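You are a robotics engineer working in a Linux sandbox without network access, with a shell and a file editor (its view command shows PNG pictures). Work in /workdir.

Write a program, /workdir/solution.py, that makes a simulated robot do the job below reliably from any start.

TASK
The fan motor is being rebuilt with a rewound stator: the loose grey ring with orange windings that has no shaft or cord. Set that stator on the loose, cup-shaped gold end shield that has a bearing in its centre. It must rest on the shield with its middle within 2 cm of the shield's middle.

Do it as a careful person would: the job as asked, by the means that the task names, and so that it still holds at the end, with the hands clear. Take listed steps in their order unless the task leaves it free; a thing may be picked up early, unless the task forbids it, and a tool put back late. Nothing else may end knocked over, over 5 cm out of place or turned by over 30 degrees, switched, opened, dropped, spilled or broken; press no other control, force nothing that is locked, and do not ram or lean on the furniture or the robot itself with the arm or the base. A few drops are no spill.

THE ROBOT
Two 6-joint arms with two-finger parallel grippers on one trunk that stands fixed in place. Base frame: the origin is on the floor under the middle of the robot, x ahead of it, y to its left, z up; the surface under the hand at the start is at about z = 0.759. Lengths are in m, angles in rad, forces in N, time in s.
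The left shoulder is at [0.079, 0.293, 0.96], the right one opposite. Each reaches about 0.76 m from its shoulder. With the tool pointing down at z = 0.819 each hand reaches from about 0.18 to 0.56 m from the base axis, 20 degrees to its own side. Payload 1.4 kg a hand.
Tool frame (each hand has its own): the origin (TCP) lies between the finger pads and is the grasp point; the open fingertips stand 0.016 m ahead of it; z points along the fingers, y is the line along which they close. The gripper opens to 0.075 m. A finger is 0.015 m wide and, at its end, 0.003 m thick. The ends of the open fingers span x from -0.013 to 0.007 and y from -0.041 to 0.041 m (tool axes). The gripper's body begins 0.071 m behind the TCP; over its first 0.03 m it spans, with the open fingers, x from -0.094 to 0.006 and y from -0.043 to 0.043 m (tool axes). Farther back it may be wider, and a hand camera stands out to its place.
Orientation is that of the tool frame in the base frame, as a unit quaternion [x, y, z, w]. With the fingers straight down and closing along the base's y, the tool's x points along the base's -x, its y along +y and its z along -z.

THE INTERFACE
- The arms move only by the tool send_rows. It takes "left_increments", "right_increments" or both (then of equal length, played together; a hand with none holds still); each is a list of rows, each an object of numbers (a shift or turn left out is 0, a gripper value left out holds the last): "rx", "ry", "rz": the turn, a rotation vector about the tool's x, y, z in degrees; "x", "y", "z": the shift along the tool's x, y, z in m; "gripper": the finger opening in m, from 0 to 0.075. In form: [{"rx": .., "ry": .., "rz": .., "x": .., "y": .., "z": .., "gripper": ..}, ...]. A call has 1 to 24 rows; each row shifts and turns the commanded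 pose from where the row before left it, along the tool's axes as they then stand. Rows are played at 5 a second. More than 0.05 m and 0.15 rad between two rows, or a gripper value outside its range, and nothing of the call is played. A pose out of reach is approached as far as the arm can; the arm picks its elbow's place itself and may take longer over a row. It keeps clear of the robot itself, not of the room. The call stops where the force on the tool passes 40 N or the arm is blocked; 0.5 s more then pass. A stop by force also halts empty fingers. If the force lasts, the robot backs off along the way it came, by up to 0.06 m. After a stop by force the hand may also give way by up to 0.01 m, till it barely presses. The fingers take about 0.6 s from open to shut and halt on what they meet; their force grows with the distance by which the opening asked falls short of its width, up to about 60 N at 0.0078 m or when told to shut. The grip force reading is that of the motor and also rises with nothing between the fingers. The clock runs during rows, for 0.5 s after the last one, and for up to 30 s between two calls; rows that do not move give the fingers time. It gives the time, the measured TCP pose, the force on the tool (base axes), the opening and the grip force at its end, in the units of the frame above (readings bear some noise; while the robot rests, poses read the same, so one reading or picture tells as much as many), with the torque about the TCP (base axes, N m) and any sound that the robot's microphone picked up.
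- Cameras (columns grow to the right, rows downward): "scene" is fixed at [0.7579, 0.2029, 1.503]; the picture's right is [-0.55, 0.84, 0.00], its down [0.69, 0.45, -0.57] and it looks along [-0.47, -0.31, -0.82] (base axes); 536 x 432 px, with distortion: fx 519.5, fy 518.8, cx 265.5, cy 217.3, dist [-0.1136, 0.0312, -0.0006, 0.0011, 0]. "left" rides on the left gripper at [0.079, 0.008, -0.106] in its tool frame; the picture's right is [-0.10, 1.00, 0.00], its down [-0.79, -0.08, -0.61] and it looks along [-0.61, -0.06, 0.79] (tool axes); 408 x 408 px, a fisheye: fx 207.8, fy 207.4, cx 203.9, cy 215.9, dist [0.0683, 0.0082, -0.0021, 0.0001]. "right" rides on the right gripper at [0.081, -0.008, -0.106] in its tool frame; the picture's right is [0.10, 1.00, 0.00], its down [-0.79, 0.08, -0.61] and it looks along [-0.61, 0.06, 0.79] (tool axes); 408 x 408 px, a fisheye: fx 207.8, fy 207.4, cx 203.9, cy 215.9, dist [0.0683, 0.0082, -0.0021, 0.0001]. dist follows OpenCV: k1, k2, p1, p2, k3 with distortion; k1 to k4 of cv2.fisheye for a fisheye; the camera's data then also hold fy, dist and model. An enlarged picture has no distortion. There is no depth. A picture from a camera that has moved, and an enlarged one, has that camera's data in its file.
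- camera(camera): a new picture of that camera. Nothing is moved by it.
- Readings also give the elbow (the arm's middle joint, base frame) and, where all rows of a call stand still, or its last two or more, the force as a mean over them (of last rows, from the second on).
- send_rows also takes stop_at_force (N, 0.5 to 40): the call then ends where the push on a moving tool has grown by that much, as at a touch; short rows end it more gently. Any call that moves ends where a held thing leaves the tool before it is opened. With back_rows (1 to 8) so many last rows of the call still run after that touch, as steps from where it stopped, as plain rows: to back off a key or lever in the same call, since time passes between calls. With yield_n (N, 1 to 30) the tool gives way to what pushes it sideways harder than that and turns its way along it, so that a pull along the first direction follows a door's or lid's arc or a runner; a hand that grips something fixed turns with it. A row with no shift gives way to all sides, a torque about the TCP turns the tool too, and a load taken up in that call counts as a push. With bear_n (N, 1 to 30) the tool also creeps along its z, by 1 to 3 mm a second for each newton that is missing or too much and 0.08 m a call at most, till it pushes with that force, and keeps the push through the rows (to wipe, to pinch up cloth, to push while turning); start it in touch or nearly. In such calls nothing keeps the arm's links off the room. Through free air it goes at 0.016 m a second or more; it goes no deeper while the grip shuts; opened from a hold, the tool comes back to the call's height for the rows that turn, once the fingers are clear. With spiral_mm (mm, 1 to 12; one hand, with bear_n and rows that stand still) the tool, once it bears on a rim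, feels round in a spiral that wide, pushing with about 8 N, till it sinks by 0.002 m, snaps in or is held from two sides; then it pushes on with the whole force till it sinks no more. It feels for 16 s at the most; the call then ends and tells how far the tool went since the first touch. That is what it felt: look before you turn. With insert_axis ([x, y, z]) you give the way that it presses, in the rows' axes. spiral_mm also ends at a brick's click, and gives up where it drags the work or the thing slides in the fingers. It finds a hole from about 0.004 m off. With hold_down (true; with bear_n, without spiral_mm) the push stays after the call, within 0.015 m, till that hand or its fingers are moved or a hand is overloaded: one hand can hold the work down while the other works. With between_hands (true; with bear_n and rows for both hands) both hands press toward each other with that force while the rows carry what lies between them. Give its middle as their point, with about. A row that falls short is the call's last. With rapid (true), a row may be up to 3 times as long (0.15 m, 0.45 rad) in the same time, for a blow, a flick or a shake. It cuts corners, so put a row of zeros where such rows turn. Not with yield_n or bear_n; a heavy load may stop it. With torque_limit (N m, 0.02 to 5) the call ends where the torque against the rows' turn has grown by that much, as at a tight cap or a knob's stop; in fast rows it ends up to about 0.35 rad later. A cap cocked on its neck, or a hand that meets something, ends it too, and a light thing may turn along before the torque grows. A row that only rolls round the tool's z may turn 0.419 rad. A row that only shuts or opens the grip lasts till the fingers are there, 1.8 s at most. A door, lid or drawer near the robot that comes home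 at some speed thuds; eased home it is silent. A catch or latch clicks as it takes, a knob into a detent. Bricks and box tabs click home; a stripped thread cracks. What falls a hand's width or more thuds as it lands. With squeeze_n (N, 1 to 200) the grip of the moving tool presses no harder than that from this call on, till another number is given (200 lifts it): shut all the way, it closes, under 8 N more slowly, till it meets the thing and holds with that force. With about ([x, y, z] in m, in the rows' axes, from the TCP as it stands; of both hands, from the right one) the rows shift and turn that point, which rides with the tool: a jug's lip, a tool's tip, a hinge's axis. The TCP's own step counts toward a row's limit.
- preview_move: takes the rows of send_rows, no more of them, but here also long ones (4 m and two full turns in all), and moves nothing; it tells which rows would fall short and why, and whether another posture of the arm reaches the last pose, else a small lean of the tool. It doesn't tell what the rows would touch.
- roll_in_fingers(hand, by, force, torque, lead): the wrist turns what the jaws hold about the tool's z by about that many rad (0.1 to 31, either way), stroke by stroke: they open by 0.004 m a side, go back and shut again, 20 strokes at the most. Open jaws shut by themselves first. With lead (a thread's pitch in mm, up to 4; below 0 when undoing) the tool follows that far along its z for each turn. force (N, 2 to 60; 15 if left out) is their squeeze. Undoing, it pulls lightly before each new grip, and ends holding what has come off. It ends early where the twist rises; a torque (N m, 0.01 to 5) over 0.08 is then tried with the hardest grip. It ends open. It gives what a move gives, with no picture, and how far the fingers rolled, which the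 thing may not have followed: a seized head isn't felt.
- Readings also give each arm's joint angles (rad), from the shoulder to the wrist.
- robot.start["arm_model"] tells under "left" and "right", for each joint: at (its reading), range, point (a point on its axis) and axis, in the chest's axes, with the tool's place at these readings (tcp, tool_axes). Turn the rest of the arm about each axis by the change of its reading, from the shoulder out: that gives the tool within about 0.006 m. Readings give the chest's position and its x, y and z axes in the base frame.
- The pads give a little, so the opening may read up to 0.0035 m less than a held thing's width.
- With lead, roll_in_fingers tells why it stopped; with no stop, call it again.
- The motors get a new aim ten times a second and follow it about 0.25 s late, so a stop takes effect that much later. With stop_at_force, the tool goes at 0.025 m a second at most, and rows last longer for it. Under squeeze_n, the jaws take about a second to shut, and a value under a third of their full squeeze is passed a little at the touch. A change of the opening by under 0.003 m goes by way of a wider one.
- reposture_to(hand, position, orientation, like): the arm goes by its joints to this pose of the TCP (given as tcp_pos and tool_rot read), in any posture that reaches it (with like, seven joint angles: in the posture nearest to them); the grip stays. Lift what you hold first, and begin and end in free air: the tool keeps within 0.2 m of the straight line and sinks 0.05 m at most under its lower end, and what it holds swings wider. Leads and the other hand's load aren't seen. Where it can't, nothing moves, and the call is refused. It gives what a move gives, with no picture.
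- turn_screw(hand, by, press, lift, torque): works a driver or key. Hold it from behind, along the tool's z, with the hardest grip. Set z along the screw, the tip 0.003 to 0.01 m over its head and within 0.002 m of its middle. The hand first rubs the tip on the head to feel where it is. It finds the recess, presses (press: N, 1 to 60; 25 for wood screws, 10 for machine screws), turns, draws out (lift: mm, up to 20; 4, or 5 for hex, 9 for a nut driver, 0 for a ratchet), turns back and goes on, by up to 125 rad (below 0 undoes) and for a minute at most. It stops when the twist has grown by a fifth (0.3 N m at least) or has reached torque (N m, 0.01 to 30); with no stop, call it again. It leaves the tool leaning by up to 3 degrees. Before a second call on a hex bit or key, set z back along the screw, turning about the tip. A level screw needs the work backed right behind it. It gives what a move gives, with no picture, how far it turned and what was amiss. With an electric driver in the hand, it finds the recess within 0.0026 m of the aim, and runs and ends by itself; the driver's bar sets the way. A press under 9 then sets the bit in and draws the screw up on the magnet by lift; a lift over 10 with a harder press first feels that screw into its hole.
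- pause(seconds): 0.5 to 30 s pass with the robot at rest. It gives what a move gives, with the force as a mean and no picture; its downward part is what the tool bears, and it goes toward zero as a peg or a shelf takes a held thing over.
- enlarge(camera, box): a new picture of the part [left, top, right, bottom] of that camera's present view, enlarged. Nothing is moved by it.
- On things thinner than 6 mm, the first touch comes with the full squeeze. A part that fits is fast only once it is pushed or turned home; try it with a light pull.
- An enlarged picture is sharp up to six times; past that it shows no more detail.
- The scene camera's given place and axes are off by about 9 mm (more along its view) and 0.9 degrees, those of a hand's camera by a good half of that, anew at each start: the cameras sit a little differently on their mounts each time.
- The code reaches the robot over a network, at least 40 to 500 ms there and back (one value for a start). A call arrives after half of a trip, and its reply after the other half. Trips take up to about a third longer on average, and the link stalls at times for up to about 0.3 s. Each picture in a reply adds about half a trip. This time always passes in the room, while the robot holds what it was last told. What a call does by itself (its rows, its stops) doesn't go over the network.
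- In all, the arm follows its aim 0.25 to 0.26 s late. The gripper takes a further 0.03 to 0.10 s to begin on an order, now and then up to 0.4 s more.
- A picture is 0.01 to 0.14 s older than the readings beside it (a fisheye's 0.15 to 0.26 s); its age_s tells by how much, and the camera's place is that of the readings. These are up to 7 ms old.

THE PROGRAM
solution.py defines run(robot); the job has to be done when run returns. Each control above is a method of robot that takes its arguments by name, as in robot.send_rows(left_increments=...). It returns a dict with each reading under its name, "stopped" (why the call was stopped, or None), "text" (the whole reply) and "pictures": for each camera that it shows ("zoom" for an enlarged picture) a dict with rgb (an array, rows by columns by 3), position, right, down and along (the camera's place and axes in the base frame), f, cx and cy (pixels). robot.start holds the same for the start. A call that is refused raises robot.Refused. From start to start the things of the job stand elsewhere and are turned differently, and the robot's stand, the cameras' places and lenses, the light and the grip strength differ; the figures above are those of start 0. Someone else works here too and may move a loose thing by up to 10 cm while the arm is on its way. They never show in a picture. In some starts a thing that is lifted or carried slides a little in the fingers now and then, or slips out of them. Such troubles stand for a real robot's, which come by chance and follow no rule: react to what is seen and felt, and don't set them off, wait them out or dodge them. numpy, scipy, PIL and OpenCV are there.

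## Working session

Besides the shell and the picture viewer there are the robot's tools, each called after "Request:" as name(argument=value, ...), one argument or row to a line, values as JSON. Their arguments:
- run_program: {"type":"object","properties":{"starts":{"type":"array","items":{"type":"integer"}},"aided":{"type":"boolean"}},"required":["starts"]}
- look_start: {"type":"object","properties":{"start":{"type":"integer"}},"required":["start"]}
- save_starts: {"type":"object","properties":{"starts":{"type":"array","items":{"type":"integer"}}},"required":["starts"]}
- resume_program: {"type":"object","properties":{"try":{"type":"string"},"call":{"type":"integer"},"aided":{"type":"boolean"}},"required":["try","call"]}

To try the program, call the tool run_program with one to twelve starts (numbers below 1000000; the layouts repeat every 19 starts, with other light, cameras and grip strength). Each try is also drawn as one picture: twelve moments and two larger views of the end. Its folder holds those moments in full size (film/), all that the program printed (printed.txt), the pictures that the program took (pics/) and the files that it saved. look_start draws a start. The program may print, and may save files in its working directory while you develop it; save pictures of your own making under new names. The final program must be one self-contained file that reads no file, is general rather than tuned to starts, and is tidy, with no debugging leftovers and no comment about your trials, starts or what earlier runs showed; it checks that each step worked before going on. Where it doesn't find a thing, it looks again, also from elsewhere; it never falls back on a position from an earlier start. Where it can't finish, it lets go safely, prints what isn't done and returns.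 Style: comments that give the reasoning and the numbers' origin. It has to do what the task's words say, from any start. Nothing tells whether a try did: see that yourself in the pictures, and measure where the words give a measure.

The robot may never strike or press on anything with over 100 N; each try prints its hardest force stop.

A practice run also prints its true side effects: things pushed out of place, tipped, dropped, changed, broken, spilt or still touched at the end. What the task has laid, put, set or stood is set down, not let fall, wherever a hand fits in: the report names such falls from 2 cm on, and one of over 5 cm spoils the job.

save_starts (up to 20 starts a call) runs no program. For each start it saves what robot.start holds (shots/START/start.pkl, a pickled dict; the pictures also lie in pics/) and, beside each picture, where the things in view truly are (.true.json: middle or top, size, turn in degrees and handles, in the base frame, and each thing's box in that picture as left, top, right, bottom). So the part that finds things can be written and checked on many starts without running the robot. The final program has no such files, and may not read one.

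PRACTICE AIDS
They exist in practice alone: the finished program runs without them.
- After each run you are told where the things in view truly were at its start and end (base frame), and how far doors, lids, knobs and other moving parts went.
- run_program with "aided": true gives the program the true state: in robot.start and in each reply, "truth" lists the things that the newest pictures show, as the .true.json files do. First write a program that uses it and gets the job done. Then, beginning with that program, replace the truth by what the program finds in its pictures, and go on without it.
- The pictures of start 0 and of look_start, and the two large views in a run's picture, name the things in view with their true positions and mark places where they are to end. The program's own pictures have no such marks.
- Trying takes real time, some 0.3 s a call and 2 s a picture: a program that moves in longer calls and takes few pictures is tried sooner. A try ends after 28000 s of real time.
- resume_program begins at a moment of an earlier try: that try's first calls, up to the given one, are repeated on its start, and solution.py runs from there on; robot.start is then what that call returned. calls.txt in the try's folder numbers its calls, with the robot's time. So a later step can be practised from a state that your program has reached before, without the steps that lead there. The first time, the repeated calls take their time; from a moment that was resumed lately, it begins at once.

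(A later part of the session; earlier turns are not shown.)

```bash
cd /workdir; ls; ls runs; wc -l dev/*.py; cat dev/vis.py
```

```text
dev
pics
runs
shots
solution.py
start0
002_start0
002_start14
002_start9
003_start1
003_start12
004_start1
004_start12
005_start16
005_start2
005_start7
006_start5
008_start1
008_start12
009_start1
009_start12
   11 dev/a2.py
  133 dev/arm.py
   47 dev/base0.py
   17 dev/e1.py
   28 dev/e2.py
   10 dev/e3.py
   70 dev/e4.py
   32 dev/kin.py
   17 dev/m1.py
   36 dev/ortho.py
    9 dev/pics.py
   17 dev/sheet.py
    9 dev/sheet2.py
   14 dev/t1.py
   21 dev/t2.py
   22 dev/t3.py
   10 dev/t4.py
   19 dev/util.py
  355 dev/vis.py
  877 total
import cv2
import numpy as np
from scipy.spatial.transform import Rotation

MM = 0.001
UP = np.array([0.0, 0.0, 1.0])
BENCH_Z = 0.759


def turn(rotvec):
    return Rotation.from_rotvec(rotvec).as_matrix()


def rotvec(matrix):
    return Rotation.from_matrix(matrix).as_rotvec()


def unit(v):
    return v / (np.linalg.norm(v, axis=-1, keepdims=True) + 1e-12)


class View:
    """One picture with its camera model and the channels that the search works on."""

    def __init__(self, picture, shift=0.0):
        self.picture = picture
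        self.eye = np.array(picture["position"], float) + shift
        axes = np.array([picture[k] for k in ("right", "down", "along")], float)
        self.axes = Rotation.from_matrix(axes).as_matrix()
        self.height, self.width = picture["rgb"].shape[:2]
        red, green, blue = cv2.split(picture["rgb"].astype(np.float32))
        self.channels = cv2.merge([(red + green + blue) / 3 + 12, red - green, green - blue])
        self.blurred = {}

    def project(self, points):
        x, y, z = np.moveaxis((points - self.eye) @ self.axes.T, -1, 0)
        pic = self.picture
        model, k = pic.get("model"), pic.get("dist")
        if model == "fisheye":
            r = np.hypot(x, y) + 1e-12
            angle = np.minimum(np.arctan2(r, z), 1.6)
            scale = angle * np.polyval([*k[::-1], 1], angle ** 2) / r
            a, b = x * scale, y * scale
        else:
            a, b = x / np.maximum(z, 1e-3), y / np.maximum(z, 1e-3)
            if model == "radial":
                r2 = np.minimum(a * a + b * b, 1.0)
                scale = 1 + k[0] * r2 + k[1] * r2 ** 2 + k[4] * r2 ** 3
                a, b = (a * scale + 2 * k[2] * a * b + k[3] * (r2 + 2 * a * a),
                        b * scale + 2 * k[3] * a * b + k[2] * (r2 + 2 * b * b))
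        return np.stack([pic["cx"] + pic["f"] * a, pic["cy"] + pic.get("fy", pic["f"]) * b], -1)

    def contains(self, uv, margin=2):
        return ((uv >= margin) & (uv <= [self.width - 1 - margin, self.height - 1 - margin])).all(-1)

    def sample(self, uv, blur=0.7):
        if blur not in self.blurred:
            self.blurred[blur] = cv2.GaussianBlur(self.channels, (0, 0), blur)
        flat = np.clip(uv.reshape(len(uv), -1, 2), -1e4, 1e4).astype(np.float32)
        out = cv2.remap(self.blurred[blur], flat, None, cv2.INTER_LINEAR, borderMode=cv2.BORDER_REPLICATE)
        return out.reshape(uv.shape[:-1] + (3,))

    def scale(self, point):
        """Pixels per metre across the line of sight at a point."""
        ray = unit(point - self.eye)
        side = unit(np.cross(ray, self.axes[1]))
        steps = self.project(point + MM * np.array([side, np.cross(ray, side)])) - self.project(point)
        return np.sqrt(abs(np.linalg.det(steps))) / MM

    def plan(self, centre, half, step):
        n = int(round(half / step))
        grid = np.arange(-n, n + 1) * step
        points = centre + np.stack(np.broadcast_arrays(grid[:, None], grid[None, :], 0.0), -1)
        uv = self.project(points)
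        return points, self.sample(uv), self.contains(uv)


ANY, LIGHTER, DARKER, COPPER = range(4)


def circle(radius, z, count, centre=(0.0, 0.0)):
    a = (np.arange(count) + 0.5) * 2 * np.pi / count
    out = np.stack([np.cos(a), np.sin(a), 0 * a], -1)
    return out * radius + [*centre, z], np.cross(UP, out)


def four_times(points, tangents):
    turns = [turn(UP * k * np.pi / 2) for k in range(4)]
    return np.vstack([points @ t.T for t in turns]), np.vstack([tangents @ t.T for t in turns])


def bundle(curves):
    points, tangents, kinds, weights = zip(*[
        (p, t, np.full(len(p), kind), np.full(len(p), weight)) for p, t, kind, weight in curves])
    return np.vstack(points), np.vstack(tangents), np.hstack(kinds), np.hstack(weights)


class Stator:
    name = "stator"
    REST = 23 * MM
    FLAT, CORNER, STACK, BORE = 36.5 * MM, 44 * MM, 7 * MM, 21.2 * MM
    HOLE_AT, HOLE = 28 * MM, 2.25 * MM
    COIL_R, COIL_Z, COIL_WIDE, COIL_HIGH = 27.4 * MM, 16.3 * MM, 4.5 * MM, 6.7 * MM

    def solid(self, p, slack=0.0):
        r, z = np.hypot(p[..., 0], p[..., 1]), abs(p[..., 2])
        stack = ((abs(p[..., :2]).max(-1) < self.FLAT + slack) & (r < self.CORNER + slack)
                 & (r > self.BORE - slack) & (z < self.STACK + slack))
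        above = np.maximum(z - self.COIL_Z, 0)
        coil = np.hypot((r - self.COIL_R) / (self.COIL_WIDE + slack), above / (self.COIL_HIGH + slack)) < 1
        return stack | coil

    def hides(self, points, eye, slack=-0.4 * MM):
        steps = np.geomspace(1, 140, 40)[:, None, None] * MM
        return self.solid(points + steps * unit(eye - points), slack).any(0)

    def coil_outline(self, eye, z):
        middle, along = circle(self.COIL_R, z, 64)
        out = np.cross(along, UP)
        ray = eye - middle
        phase = np.arctan2(ray[:, 2] / self.COIL_HIGH, (ray * out).sum(1) / self.COIL_WIDE)
        for side in (1, -1):
            a = (phase - side * np.pi / 2)[:, None]
            points = middle + out * self.COIL_WIDE * np.cos(a) + UP * self.COIL_HIGH * np.sin(a)
            yield points, side * along

    def edges(self, eye):
        curves = [(p, t, COPPER, 0.3) for p, t in self.coil_outline(eye, self.COIL_Z)]
        if True:
            s = np.linspace(-20 * MM, 20 * MM, 17)
            arc, arc_along = circle(self.CORNER, 0.0, 120)
            corner = abs(arc[:, :2]).max(1) < self.FLAT - 0.5 * MM
            for z in (self.STACK, -self.STACK):
                flat = np.stack([0 * s + self.FLAT, s, 0 * s + z], -1)
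                curves.append((*four_times(flat, np.tile([0.0, 1.0, 0.0], (len(s), 1))), ANY, 1.0))
                curves.append((arc[corner] + z * UP, arc_along[corner], ANY, 0.6))
            curves.append((*four_times(*circle(self.HOLE, self.STACK, 10, [self.HOLE_AT] * 2)), LIGHTER, 1.0))
            curves.append((*circle(self.BORE, -self.STACK, 48), ANY, 0.6))
        model = bundle(curves)
        seen = ~self.hides(model[0], eye)
        return [part[seen] for part in model]


class Shield:
    name = "shield"
    REST = 24 * MM
    FLAT, ROUND, RIM, NOTCH = 35.9 * MM, 16.1 * MM, 34.3 * MM, 10 * MM
    HOLE_AT, HOLE = 27.8 * MM, 1.8 * MM
    SHEET = 1.5 * MM
    BEARING_Z = -15.7 * MM
    R1, R2, R3 = 3.9 * MM, 5.8 * MM, 9 * MM

    def edges(self, eye):
        curves = [(*circle(r, self.BEARING_Z, n), kind, 1.0) for r, n, kind in
                  ((self.R1, 12, LIGHTER), (self.R2, 24, DARKER), (self.R3, 32, LIGHTER))]
        rim, along = circle(self.RIM, 0.0, 96)
        whole = (abs(rim[:, :2]).min(1) > self.NOTCH)
        curves.append((rim[whole], along[whole], ANY, 0.7))
        if True:
            inset = self.FLAT - self.ROUND
            s = np.linspace(self.NOTCH, inset, 7)
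            s = np.r_[s, -s]
            flat = np.stack([0 * s + self.FLAT, s, 0 * s], -1)
            arc, along = circle(self.ROUND, 0.0, 44, [inset] * 2)
            outline, along = four_times(np.vstack([flat, arc[:11]]),
                                        np.vstack([np.tile([0.0, 1.0, 0.0], (len(s), 1)), along[:11]]))
            curves.append((outline, along, ANY, 1.0))
            near = (np.cross(along, UP) * unit(eye - outline)).sum(1) > 0.3
            curves.append((outline[near] - self.SHEET * UP, along[near], ANY, 0.7))
            curves.append((*four_times(*circle(self.HOLE, 0.0, 8, [self.HOLE_AT] * 2)), ANY, 0.7))
        model = bundle(curves)
        points = model[0]
        at_rim = points + (eye - points) * (-points[:, 2] / (eye[2] - points[:, 2] + 1e-9))[:, None]
        seen = (points[:, 2] > self.BEARING_Z) | (np.hypot(at_rim[:, 0], at_rim[:, 1]) < self.RIM)
        return [part[seen] for part in model]


STATOR, SHIELD = Stator(), Shield()


class Pose:
    def __init__(self, rot, pos):
        self.rot, self.pos = np.array(rot, float), np.array(pos, float)

    def __call__(self, points):
        return points @ self.rot.T + self.pos

    def local(self, points):
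        return (points - self.pos) @ self.rot

    def __mul__(self, other):
        return Pose(self.rot @ other.rot, self(other.pos))

    def inverse(self):
        return Pose(self.rot.T, -self.pos @ self.rot)

    def nudged(self, delta):
        return Pose(turn(delta[3:]) @ self.rot, self.pos + delta[:3])


class Fingers:
    TIP_X, TIP_Z = 6 * MM, 16 * MM
    OUTLINE = np.array([[-22, 0, -13], [-10.6, 0, 0], [0, 0, 0], [0, 2.9, 0], [0, 7.75, -26.4]]) * MM

    def __init__(self, opening):
        self.opening = opening

    def edges(self, eye):
        curves = []
        for side in (1, -1):
            corners = (self.OUTLINE + [self.TIP_X, self.opening / 2, self.TIP_Z]) * [1, side, 1]
            for a, b, count in zip(corners, corners[1:], (8, 8, 5, 12)):
                share = np.linspace(0.15, 0.85, count)[:, None]
                curves.append((a + share * (b - a), np.tile(unit(b - a), (count, 1)), ANY, 1.0))
        return bundle(curves)


def seen_edges(view, part, pose, hidden):
    points, tangents, kinds, weights = part.edges(pose.local(view.eye))
    uv = view.project(pose(points))
    keep = view.contains(uv, 4)
    if hidden:
        keep &= ~hidden(pose(points))
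    along = unit(view.project(pose(points + 1e-4 * tangents)) - uv)
    normal = np.stack([-along[:, 1], along[:, 0]], -1)
    return [a[keep] for a in (points, uv, along, normal, kinds, weights)]


def edge_strength(jump, kinds):
    return np.maximum(np.choose(kinds[:, None], [np.linalg.norm(jump, axis=-1), jump[..., 0], -jump[..., 0],
                                                 -jump[..., 1]]), 0)


def match_edges(view, part, pose, spread, hidden):
    points, uv, along, normal, kinds, weights = seen_edges(view, part, pose, hidden)
    if len(points) < 20:
        return None
    scale = view.scale(pose.pos)
    spread = max(spread * scale, 0.7)
    step = max(0.5, 0.15 * MM * scale)
    n = int(np.ceil(2.5 * spread / step)) + 3
    offsets = np.arange(-n, n + 1) * step
    line = uv[:, None] + offsets[None, :, None] * normal[:, None]
    values = sum(view.sample(line + k * 0.5 * MM * scale * along[:, None]) for k in (-1, 0, 1)) / 3
    strength = edge_strength(values[:, 4:] - values[:, :-4], kinds) / values[..., 0].mean(1, keepdims=True)
    middle, before, after = strength[:, 1:-1], strength[:, :-2], strength[:, 2:]
    peak = (middle >= before) & (middle > after)
    merit = peak * middle / (middle + 0.12) * np.exp(-0.5 * (offsets[3:-3] / spread) ** 2)
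    rows, best = np.arange(len(merit)), merit.argmax(1)
    a, b, c = before[rows, best], middle[rows, best], after[rows, best]
    fraction = np.clip(0.5 * (a - c) / np.minimum(a - 2 * b + c, -1e-6), -0.5, 0.5)
    return points, uv, normal, weights, offsets[3:-3][best] + fraction * step, merit[rows, best], spread


def support(view, part, pose, hidden=None, spread=0.4 * MM):
    match = match_edges(view, part, pose, spread, hidden)
    return float(np.average(match[5], weights=match[3])) if match else 0.0


def refine(view, part, pose, spreads, slack, hidden=None, prior=None):
    prior = prior or pose
    pull = np.diag(np.repeat(slack, 3) ** -2.0)
    for spread in spreads:
        match = match_edges(view, part, pose, spread * MM, hidden)
        if not match:
            break
        points, uv, normal, weights, miss, merit, spread = match
        jacobian = np.stack([((view.project(pose.nudged(1e-5 * d)(points)) - uv) * normal).sum(1) / 1e-5
                             for d in np.eye(6)], 1)
        astray = np.r_[pose.pos - prior.pos, rotvec(pose.rot @ prior.rot.T)]
        delta = np.zeros(6)
        for _ in range(4):
            w = weights * merit / (1 + (2 * (miss - jacobian @ delta) / spread) ** 2) / spread ** 2
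            delta = np.linalg.solve(jacobian.T @ (w[:, None] * jacobian) + pull,
                                    jacobian.T @ (w * miss) - pull @ astray)
        pose = pose.nudged(delta)
    return pose


def scan(view, part, pose, across, depth, hidden=None, step=1.5 * MM):
    points, _, _, normal, kinds, weights = seen_edges(view, part, pose, hidden)
    if len(points) < 20:
        return 0.0, pose
    some = slice(None, None, 1 + len(points) // 150)
    points, normal, kinds, weights = points[some], normal[some], kinds[some], weights[some]
    ray = unit(pose.pos - view.eye)
    side = unit(np.cross(ray, view.axes[1]))
    sideways = np.arange(-round(across / step), round(across / step) + 1) * step
    grid = np.stack(np.meshgrid(sideways, sideways, np.linspace(-depth, depth, 7)), -1).reshape(-1, 3)
    shifts = grid @ np.array([side, np.cross(ray, side), ray])
    uv = view.project(pose(points)[:, None] + shifts)
    reach = max(1.0, round(0.6 * step * view.scale(pose.pos), 1))
    ahead, behind = (view.sample(uv + k * reach * normal[:, None], 0.5 * reach) for k in (1, -1))
    strength = 2 * edge_strength(ahead - behind, kinds) / (ahead + behind)[..., 0]
    merit = np.average(strength / (strength + 0.2), axis=0, weights=weights)
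    return merit.max(), Pose(pose.rot, pose.pos + shifts[merit.argmax()])


def ring_filter(step, bands):
    n = int(max(b[1] for b in bands) / step) + 1
    r = np.hypot(*np.mgrid[-n:n + 1, -n:n + 1]) * step
    masks = [(r >= inner) & (r < outer) for inner, outer, _ in bands]
    return sum(weight * mask / mask.sum() for mask, (_, _, weight) in zip(masks, bands)).astype(np.float32)


def peaks(score, points, count, apart):
    score, out = score.copy(), []
    for _ in range(count):
        best = np.unravel_index(score.argmax(), score.shape)
        if score[best] <= 0:
            break
        out.append((float(score[best]), points[best]))
        score[np.linalg.norm(points - points[best], axis=-1) < apart] = 0
    return out


def seeds(view, part, near, radius):
    if part is STATOR:
        step, lift = 1.0 * MM, part.COIL_Z
        points, plan, inside = view.plan(near + UP * lift, radius + 45 * MM, step)
        redness = plan[..., 1] / plan[..., 0]
        image = np.clip(redness - np.median(redness), 0, 0.5) * inside
        bands = [(0, 12 * MM, -0.15), (22 * MM, 33 * MM, 1), (38 * MM, 45 * MM, -0.85)]
    else:
        step, lift = 0.4 * MM, part.BEARING_Z
        points, plan, inside = view.plan(near + UP * lift, radius + 12 * MM, step)
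        image = np.log(plan[..., 0])
        bands = [(0, 3.4 * MM, -0.3), (4.1 * MM, 5.6 * MM, 0.5), (6.2 * MM, 8.6 * MM, -0.7), (9.3 * MM, 11 * MM, 0.5)]
    score = cv2.filter2D(image.astype(np.float32), -1, ring_filter(step, bands)) * inside
    score[np.linalg.norm((points - near)[..., :2], axis=-1) > radius] = 0
    return [(s, p - UP * lift) for s, p in peaks(score, points, 2, 10 * MM)]


COARSE_TO_FINE = (2, 2, 1.5, 1.2, 0.9, 0.7, 0.5, 0.5)


def locate(view, part, near, radius, hidden=None):
    guesses = []
    found = seeds(view, part, near, radius)
    for strength, seed in found:
        if strength < 0.7 * found[0][0]:
            continue
        across = 6 * MM if part is STATOR else 1.5 * MM
        for yaw in np.radians(np.arange(0, 90, 5)):
            guesses.append(scan(view, part, Pose(turn(UP * yaw), seed), across, 18 * MM, hidden))
    guesses.sort(key=lambda g: -g[0])
    fits = [refine(view, part, pose, COARSE_TO_FINE, (0.02, 0.07), hidden) for _, pose in guesses[:4]]
    return max([(support(view, part, pose, hidden), pose) for pose in fits], key=lambda f: f[0], default=(0.0, None))


def fit_fingers(view, tool, opening):
    fingers = Fingers(opening)
    _, pose = scan(view, fingers, tool, 13 * MM, 18 * MM)
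    pose = refine(view, fingers, pose, COARSE_TO_FINE, (0.02, 0.002))
    return support(view, fingers, pose), pose
```

```bash
cd /workdir; cat dev/arm.py; cat dev/e4.py; cat dev/util.py; cat dev/pics.py
```

```text
REC = []
class GiveUp(Exception):
    pass


def tool_axes(yaw, lean):
    return turn(UP * yaw) @ turn([0, np.pi - lean, 0])


class Arm:
    FRICTION = np.array([3.0, 8.0, 6.0, 5.0, 4.0, 4.0]) * 1e-3
    GIVE = 4.0 / np.array([80, 80, 80, 10, 10, 10])

    def __init__(self, robot, hand):
        self.robot, self.hand, self.reading = robot, hand, robot.start
        model = robot.start["arm_model"][hand]
        limits = np.array(model["range"])
        self.free = limits[:, 1] > limits[:, 0]
        self.limits = limits[self.free]
        self.home, self.points, self.axes = (np.array(model[k])[self.free] for k in ("at", "point", "axis"))
        self.chest = Pose(np.array(robot.start["chest axes"]).T, robot.start["chest position"])
        self.home_tool = Pose(np.array(model["tool_axes"]).T, model["tcp"])
        self.base = self.chest(self.points[0])
        self.aim = self.tool
        self.way = np.zeros(6)
        self.load = 0.0

    @property
    def tool(self):
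        quat = self.reading[self.hand + "_tool_rot"]
        return Pose(Rotation.from_quat(quat).as_matrix(), self.reading[self.hand + "_tcp_pos"])

    @property
    def joints(self):
        return np.array(self.reading[self.hand + "_joint angles"])[self.free]

    @property
    def opening(self):
        return self.reading[self.hand + "_opening"]

    def forward(self, joints):
        pose, axes, points = self.chest, [], []
        for rot, axis, point in zip(turn(self.axes * (joints - self.home)[:, None]), self.axes, self.points):
            axes.append(pose.rot @ axis)
            points.append(pose(point))
            pose = pose * Pose(rot, point - rot @ point)
        tool = pose * self.home_tool
        return tool, np.hstack([np.cross(axes, tool.pos - np.array(points)), axes]).T

    def inverse(self, goal, joints=None):
        joints = self.home if joints is None else joints
        weights = np.array([1, 1, 1, 0.2, 0.2, 0.2])
        for _ in range(25):
            tool, jacobian = self.forward(joints)
            miss = weights * difference(goal, tool)
            if np.linalg.norm(miss) < 0.1 * MM:
                return joints
            jacobian = weights[:, None] * jacobian
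            step = np.linalg.solve(jacobian.T @ jacobian + 1e-4 * np.eye(6), jacobian.T @ miss)
            joints = np.clip(joints + step / max(1, abs(step).max() / 0.4), *self.limits.T)
        return None

    def send(self, rows, **options):
        self.reading = self.robot.send_rows(**{self.hand + "_increments": rows}, **options)
        return self.reading["stopped"]

    def shift_aim(self, goal, speed, **options):
        delta = difference(goal, self.aim)
        steps = max(np.linalg.norm(delta[:3]) / (speed / 5), np.linalg.norm(delta[3:]) / 0.1)
        count = int(np.ceil(steps))
        shares = np.ones(max(count, 1))
        if count > 2:
            shares = np.r_[0.4, shares, 0.4]
        aims = [self.aim.nudged(delta * s) for s in np.cumsum(np.r_[0, shares]) / shares.sum()]
        for first in range(0, len(shares), 24):
            part = aims[first:first + 25]
            rows = []
            for before, after in zip(part, part[1:]):
                step = before.inverse() * after
                values = np.r_[step.pos, np.degrees(rotvec(step.rot))]
                rows.append(dict(zip(("x", "y", "z", "rx", "ry", "rz"), values.tolist())))
            stopped = self.send(rows, **options)
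            self.aim = part[-1]
            if stopped or np.linalg.norm(self.tool.pos - self.aim.pos) > 0.08:
                log("STOP", stopped)
                self.aim = self.tool
                return False
        return True

    def sag(self, joints, load):
        return load * self.GIVE * self.forward(joints)[1][2]

    def move(self, goal, speed=0.12, within=None, tries=5, load=None, **options):
        load = self.load if load is None else load
        for attempt in range(tries if within else 1):
            miss = difference(goal, self.tool)
            if attempt and np.linalg.norm(miss[:3]) < within and np.linalg.norm(miss[3:]) < 0.02:
                break
            now, aimed, target = (self.inverse(pose, self.joints) for pose in (self.tool, self.aim, goal))
            if now is None or aimed is None or target is None:
                log("no IK", goal.pos)
                return False
            rest = aimed - now - self.sag(now, self.load) - self.way * self.FRICTION
            self.way = np.where(abs(target - now) > 0.0015, np.sign(target - now), self.way)
            self.load = load
            aim = self.forward(target + self.sag(target, load) + self.way * self.FRICTION + rest)[0]
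            if not self.shift_aim(aim, speed, **options):
                return False
            left = difference(goal, self.tool)
            q = self.inverse(self.tool, self.joints)
            REC.append(dict(lag=self.inverse(self.aim, self.joints) - q, way=self.way, dq=q - now, want=target - now, load=load, jz=self.forward(q)[1][2], q=q))
            log("   move", attempt, "t", self.reading["clock"], "miss", left[:3] * 1e3, np.degrees(left[3:]), "lag", REC[-1]['lag'] * 1e3, "Fz", self.reading[self.hand + "_wrist_force"][2])
        return True

    def grip(self, opening, **options):
        self.send([{"gripper": opening}, {}], **options)
        log("   grip", self.opening, self.reading[self.hand + "_gripper_force"], self.reading["stopped"], "F", self.reading[self.hand + "_wrist_force"], "lag", difference(self.aim, self.tool)[:3] * 1e3)

    def fold(self):
        joints = np.r_[self.joints[0], -0.85, 2.15, 1.3, np.pi / 2, 0.0]
        tool = self.forward(joints)[0]
        like = np.zeros(len(self.free))
        like[self.free] = joints
        self.reading = self.robot.reposture_to(hand=self.hand, position=tool.pos.tolist(),
                                               orientation=Rotation.from_matrix(tool.rot).as_quat().tolist(), like=like.tolist())
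        self.aim = tool
        log("fold", self.joints, self.reading["stopped"])


def difference(goal, pose):
    return np.r_[goal.pos - pose.pos, rotvec(goal.rot @ pose.rot.T)]

import pickle
np.set_printoptions(precision=1, suppress=True, linewidth=200)
log = print
def truth(r, n):
    return [t for t in r['truth'] if t['name'] == n][0]

def run(robot):
    A = Arm(robot, 'right'); L = Arm(robot, 'left')
    L.fold()
    S = np.array(truth(robot.start, 'rewound stator')['centre']); H = np.array(truth(robot.start, 'front end shield')['centre']) + [0, 0, 0.012]
    def polar(X):
        d = X[:2] - A.base[:2]; return np.linalg.norm(d), np.arctan2(d[1], d[0])
    lean = np.radians(np.interp(max(polar(S)[0], polar(H)[0]), [0.2, 0.3, 0.45, 0.62], [0, 15, 20, 43]))
    mount = np.zeros(3)
    def zoom(X, half):
        pic = robot.camera(camera='right')['pictures']['right']; v = View(pic, A.tool.rot @ mount)
        u = v.project(X); h = half * v.scale(X)
        r = robot.enlarge(camera='right', box=[int(max(0, u[0] - h)), int(max(0, u[1] - h)), int(min(408, u[0] + h)), int(min(408, u[1] + h))])
        log('      truth', [(t['centre'], t['yaw'], t['tilt']) for t in r['truth'] if t['name'] in ('rewound stator', 'front end shield')])
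        return View(r['pictures']['zoom'], A.tool.rot @ mount)
    def level(p):
        c = np.cross(p.rot[:, 2], UP); r = turn(unit(c) * np.arcsin(np.linalg.norm(c))); t = A.tool.pos
        return Pose(r, t - r @ t)
    R = tool_axes(polar(S)[1], lean)
    A.move(Pose(R, S + UP * 0.13))
    v = zoom(A.tool(np.array([0, 0, 0.01])), 0.062); sc, p = fit_fingers(v, A.tool, A.opening); mount = -A.tool.local(p.pos); log('mount', sc, mount * 1e3)
    v = zoom(S, 0.085); sc, p = locate(v, STATOR, S, 0.04); E = level(p); log('stator', sc, (p.pos - S) * 1e3, np.degrees(p.rot[:2, 2]), ((E * p).pos - S) * 1e3)
    tip = np.array([6, 0, 16]) * MM
    # the grasp: the low corner of the fingertip 2 mm over the stack, the pad's chord centred at the coil's equator
    up = 7.3 * MM
    back = 0.5 * (up * np.tan(lean) - min(up / max(np.tan(lean), 1e-3), 10.6 * MM * np.cos(lean) + (up - 10.6 * MM * np.sin(lean)) * np.tan(0.7 - lean)))
    fwd = unit(R[:, 2] * [1, 1, 0] - R[:, 0] * [1, 1, 0])
    off = UP * 9 * MM + fwd * back - R @ tip
    log('off', off * 1e3, back * 1e3)
    for h in (0.03, 0.0):
        A.move(Pose(E.rot.T @ R, (E * p).pos + off + UP * h), 0.05, 1.5 * MM)
        pred = level_inv = Pose(E.rot.T, A.tool.pos - E.rot.T @ A.tool.pos) * (E * p)
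        v = zoom(pred.pos, 0.062); q = refine(v, STATOR, scan(v, STATOR, pred, 6 * MM, 6 * MM)[1], COARSE_TO_FINE, (0.02, 0.05)); sc = support(v, STATOR, q)
        log('stator', sc, 'vs pred', (q.pos - pred.pos) * 1e3, np.degrees(rotvec(q.rot @ pred.rot.T))); p = q; E = level(p)
        log('   tool-goal', (A.tool.pos - (E * p).pos - off) * 1e3, np.degrees(rotvec(E.rot @ A.tool.rot @ R.T)))
    A.grip(0.0)
    def inhand(g):
        pred = A.tool * g; v = zoom(pred.pos, 0.065); q = refine(v, STATOR, scan(v, STATOR, pred, 6 * MM, 6 * MM)[1], COARSE_TO_FINE, (0.02, 0.05))
        log('held', support(v, STATOR, q), (q.pos - pred.pos) * 1e3, np.degrees(rotvec(q.rot @ pred.rot.T)), A.opening); return A.tool.inverse() * q
    g = inhand(A.tool.inverse() * p)
    A.move(A.tool.nudged(np.r_[0, 0, 0.04, 0, 0, 0]), 0.04, 4 * MM, load=1.0); g = inhand(g)
    yawH = polar(H)[1]; RH = turn(UP * (yawH - polar(S)[1])) @ A.tool.rot
    A.move(Pose(RH, H + UP * 0.04 + 0.08 * unit(S - H) - RH @ g.pos), 0.1, 4 * MM); g = inhand(g)
    for k, h in enumerate((0.032, 0.027, 0.012)):
        held = A.tool * g; v = zoom(H if k == 0 else pred.pos + UP * 0.015, 0.07)
        hid = lambda X: STATOR.hides(held.local(X), held.local(v.eye), 1.5 * MM)
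        if k == 0: sc, q = locate(v, SHIELD, H, 0.04, hid)
        else:
            held = refine(v, STATOR, held, COARSE_TO_FINE[3:], (0.005, 0.02)); g = A.tool.inverse() * held
            q = refine(v, SHIELD, scan(v, SHIELD, pred, 6 * MM, 6 * MM, hid)[1], COARSE_TO_FINE, (0.02, 0.02), hid); sc = support(v, SHIELD, q, hid)
        E = level(q); Q = E * q; log('shield', sc, (Q.pos - H) * 1e3, np.degrees(q.rot[:2, 2]), 'stator on it', (E(held.pos) - Q.pos) * 1e3, np.degrees((E * held).rot[:2, 2]))
        c = np.cross((E * held).rot[:, 2], UP); fix = turn(c)
        rot = E.rot.T @ fix @ E.rot @ A.tool.rot
        A.move(Pose(rot, Q.pos + UP * h - E.rot @ rot @ g.pos), 0.04 if k == 0 else 0.015, 0.8 * MM if k < 2 else None)
        pred = Pose(E.rot.T, A.tool.pos - E.rot.T @ A.tool.pos) * Q
    g = inhand(g)
    A.move(A.tool.nudged(np.r_[0, 0, -0.006, 0, 0, 0]), 0.015)
    g = inhand(g)
    A.way *= 0; A.load = 0; A.shift_aim(A.tool.nudged(np.r_[0, 0, -0.003, 0, 0, 0]), 0.02); log('rest', difference(A.aim, A.tool)[:3] * 1e3)
    g = inhand(g)
    A.grip(0.075); inhand(g)
    A.move(A.tool.nudged(np.r_[0, 0, 0.08, 0, 0, 0]), 0.05)
    zoom(H, 0.07)
    pickle.dump(REC, open('rec.pkl', 'wb'))
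import sys,pickle,json,glob,time; sys.path.insert(0,'dev')
import numpy as np,cv2
np.set_printoptions(precision=1,suppress=True,linewidth=200)
def load(f):
    p={k:(np.array(v) if isinstance(v,list) else v) for k,v in json.load(open(f+'.json')).items()}; p['rgb']=cv2.imread(f+'.png')[:,:,::-1].copy(); return p
def draw(view,items,txt='',sz=400,hidden=None):
    k=sz/max(view.width,view.height); im=cv2.resize(view.picture['rgb'][:,:,::-1],None,fx=k,fy=k,interpolation=cv2.INTER_CUBIC)
    c=np.zeros((sz,sz,3),np.uint8); c[:im.shape[0],:im.shape[1]]=im[:sz,:sz]
    for part,pose in items:
        if pose is None: continue
        P,T,K,W=part.edges(pose.local(view.eye))
        for (u,v),kk in zip(view.project(pose(P)),K):
            if abs(u)<1e4 and abs(v)<1e4: cv2.circle(c,(int(((u+.5)*k-.5)*16),int(((v+.5)*k-.5)*16)),int(16*sz/500),[(0,255,0),(255,0,255),(0,0,255),(255,255,0)][kk],-1,cv2.LINE_AA,4)
    cv2.putText(c,txt,(3,14),0,.45,(0,255,255),1); return c
def sheet(ims,cols,f='dev/a.png'):
    ims=list(ims)
    while len(ims)%cols: ims.append(ims[0]*0)
    cv2.imwrite(f,np.vstack([np.hstack(ims[i:i+cols]) for i in range(0,len(ims),cols)]))
def truth(r,n): return [t for t in r if t['name']==n][0]
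import cv2,glob,numpy as np,sys
# usage: pics.py size cols globs...
sz=int(sys.argv[1]); cols=int(sys.argv[2]); fs=[f for g in sys.argv[3:] for f in sorted(glob.glob(g))]
ims=[]
for f in fs:
    im=cv2.imread(f); k=sz/max(im.shape[:2]); im=cv2.resize(im,None,fx=k,fy=k,interpolation=cv2.INTER_AREA if k<1 else cv2.INTER_CUBIC)
    c=np.zeros((sz,sz,3),np.uint8); c[:im.shape[0],:im.shape[1]]=im[:sz,:sz]; p=f.split('/'); cv2.putText(c,p[1][-7:]+' '+p[-1][:-4],(3,14),0,.45,(0,255,0),1); ims.append(c)
while len(ims)%cols: ims.append(ims[0]*0)
cv2.imwrite('dev/a.png',np.vstack([np.hstack(ims[i:i+cols]) for i in range(0,len(ims),cols)]))
```

```bash
cd /workdir; cat runs/009_start1/printed.txt | cut -c1-220; ls runs/009_start1 runs/009_start1/pics | head -80; python3 dev/pics.py 330 5 'runs/009_start1/pics/*zoom*.png'
```

```text
fold [ 0.9 -0.8  2.1  1.3  1.6 -0. ] None
   move 0 t 4.1 miss [-0.3  0.2 -0.2] [ 0.4 -0.1 -0.3] lag [-8.1 -8.2  7.  -4.7 -2.8  5.8] Fz 1.1
      truth [([0.268, -0.387, 0.782], 124.0, 0), ([0.309, -0.171, 0.771], -149.0, 0)]
mount 0.8171823857375544 [ 2.4  1.  -2.2]
      truth [([0.268, -0.387, 0.782], 124.0, 0), ([0.309, -0.171, 0.771], -149.0, 0)]
stator 0.4864183499623163 [ 3.6 -8.1  1.3] [-1.5  1.2] [ 0.3 -5.3  1.1]
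off [-3.   1.2 25.9] -5.755314961856408
   move 0 t 9.4 miss [0.9 0.6 0.2] [-0.1 -0.2  0.3] lag [-3.   6.1  7.6 -7.1 -1.7 -3.1] Fz 1.6
      truth [([0.268, -0.387, 0.782], 124.0, 0), ([0.309, -0.171, 0.771], -149.0, 0)]
stator 0.5345493669527008 vs pred [-0.9 -0.2 -0.5] [-0.1 -0.2  0. ]
   tool-goal [ 0.2 -0.5 30.3] [ 0.3  0.3 -0.3]
   move 0 t 12.5 miss [-0.2 -0.2  0.7] [-0.   0.1 -0.2] lag [ 2.4  4.   5.7 -1.9 -0.1 -0.1] Fz 2.0
      truth [([0.268, -0.387, 0.782], 124.0, 0), ([0.309, -0.171, 0.771], -149.0, 0)]
stator 0.504506744375663 vs pred [0.1 0.6 0.1] [-0.1  0.   0.2]
   tool-goal [ 0.1 -0.5 -0.9] [ 0.1 -0.1  0.2]
   grip 0.0631 57.4 None F [-1.1, 1.2, 2.4] lag [-2.1  1.5 -1.8]
      truth [([0.268, -0.387, 0.782], 124.0, 0), ([0.309, -0.171, 0.771], -149.0, 0)]
held 0.47963076115460823 [-0.1 -0.3 -0.3] [ 0.1  0.  -0. ] 0.0631
   move 0 t 18.9 miss [-0.4  0.1 -0.1] [-0.  -0.2 -0. ] lag [  1.4 -27.9 -12.4  -2.4  -0.5  -0.7] Fz -5.9
      truth [([0.269, -0.388, 0.823], 124.0, 0), ([0.309, -0.171, 0.771], -149.0, 0)]
held 0.5303980231213319 [ 1.7 -0.8  2.5] [-0.3 -0.8 -0.1] 0.0631
   move 0 t 23.0 miss [-1.2 -1.3 -2.1] [-0.6  0.8  0.4] lag [  3.2   0.9 -16.2  -6.   -1.8  -8.4] Fz -4.2
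      truth [([0.29, -0.254, 0.818], 169.0, 2), ([0.309, -0.171, 0.771], -149.0, 0)]
held 0.2813602389038885 [3.1 9.  0.1] [-0.5  0.4 -0.4] 0.0628
      truth [([0.29, -0.254, 0.818], 169.0, 2), ([0.309, -0.171, 0.771], -149.0, 0)]
shield 0.420447944176773 [3.1 3.4 3. ] [2.  0.4] stator on it [-12.7 -71.3  39.3] [-4.9 -1.1]
   move 0 t 28.3 miss [1.4 1.7 1. ] [ 0.4 -0.3 -0.2] lag [  4.   -3.  -17.6   9.4   2.1   5.5] Fz -2.7
   move 1 t 29.6 miss [-2.  -1.4 -0.9] [-0.1  0.4 -0.4] lag [  1.7 -19.4 -13.4   2.   -6.5   9.6] Fz -7.1
   move 2 t 31.0 miss [1.4 0.8 0.6] [-0.  -0.3  0.5] lag [ -1.8 -19.   -4.7  11.6  -4.8   3.7] Fz -5.5
   move 3 t 32.0 miss [ 0.6 -0.3 -1. ] [ 0.1 -0.1 -0.3] lag [  1.8 -17.8 -13.8   4.3   3.1  -2.4] Fz -7.5
   move 4 t 33.2 miss [-2.7 -0.2 -0.7] [-0.2  0.5  0.2] lag [ -1.  -17.1   0.5   0.7   2.5   5.4] Fz -4.4
      truth [([0.305, -0.184, 0.813], 169.0, 2), ([0.309, -0.171, 0.771], -149.0, 0)]
shield 0.3150423287624812 [5.  7.1 0.2] [1.7 0.6] stator on it [ 1.9 -2.5 33.8] [-0.  -0.2]
   move 0 t 36.5 miss [0.  0.3 0.7] [ 0.2  0.1 -0. ] lag [ 3.1 -2.5 -1.   3.8 -2.   5. ] Fz -0.2
      truth [([0.304, -0.184, 0.806], 169.0, 2), ([0.309, -0.171, 0.771], -149.0, 0)]
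shield 0.3662449976635455 [ 4.6 10.  -4.4] [1.7 0.2] stator on it [ 0.7 -3.1 30.3] [0.1 1. ]
   move 0 t 40.3 miss [ -0.5   1.8 -17.1] [1.1 0.  0.1] lag [ -0.7  34.9  37.2 -80.4 -29.1   3.1] Fz 14.6
      truth [([0.304, -0.184, 0.806], 169.0, 2), ([0.309, -0.171, 0.771], -149.0, 0)]
held 0.29730829609489323 [10.3 -0.9 -4.6] [-0.7 -0.7  0.1] 0.0628
   move 0 t 42.6 miss [-0.3 -0.3 -5.2] [-0.2  0.2 -0. ] lag [ -0.6  49.6  44.5 -97.5 -28.    3.6] Fz 19.1
      truth [([0.304, -0.183, 0.806], 169.0, 2), ([0.309, -0.171, 0.771], -150.0, 0)]
held 0.29296699812388666 [ 3.8  5.1 -6.9] [1.3 0.5 0.5] 0.0628
rest [-0.2  0.5 -4.4]
      truth [([0.305, -0.183, 0.806], 169.0, 2), ([0.309, -0.171, 0.771], -150.0, 0)]
held 0.2944778849647492 [ 3.5  2.3 -3.4] [-1.1 -0.3 -0. ] 0.0628
   grip 0.075 0.0 None F [0.1, 0.5, 2.5] lag [-2.9 -0.4 -3.6]
      truth [([0.309, -0.178, 0.803], 168.0, 18), ([0.309, -0.171, 0.771], -150.0, 0)]
held 0.28428652296275586 [-3.3  3.1 -4.9] [ 1.1 -0.1  1.4] 0.075
   move 0 t 52.8 miss [1.2 1.1 5.3] [ 0.3 -0.9  0. ] lag [  3.1 -14.5  -5.2   5.7  -2.5   2.9] Fz -3.8
      truth [([0.309, -0.178, 0.803], 168.0, 18), ([0.309, -0.171, 0.771], -150.0, 0)]
runs/009_start1:
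calls.txt
film
film.png
pics
printed.txt
rec.pkl
solution.py

runs/009_start1/pics:
000_left.json
000_left.png
000_right.json
000_right.png
000_scene.json
000_scene.png
003_right.json
003_right.png
004_zoom.json
004_zoom.png
005_right.json
005_right.png
007_zoom.json
007_zoom.png
009_right.json
009_right.png
010_zoom.json
010_zoom.png
013_right.json
013_right.png
014_zoom.json
014_zoom.png
016_right.json
016_right.png
017_zoom.json
017_zoom.png
020_right.json
020_right.png
021_zoom.json
021_zoom.png
023_right.json
023_right.png
024_zoom.json
024_zoom.png
025_right.json
025_right.png
027_zoom.json
027_zoom.png
034_right.json
034_right.png
035_zoom.json
035_zoom.png
038_right.json
038_right.png
039_zoom.json
039_zoom.png
041_right.json
041_right.png
042_zoom.json
042_zoom.png
045_right.json
045_right.png
046_zoom.json
046_zoom.png
048_right.json
048_right.png
049_zoom.json
049_zoom.png
052_right.json
052_right.png
053_zoom.json
053_zoom.png
055_right.json
055_right.png
056_zoom.json
056_zoom.png
```

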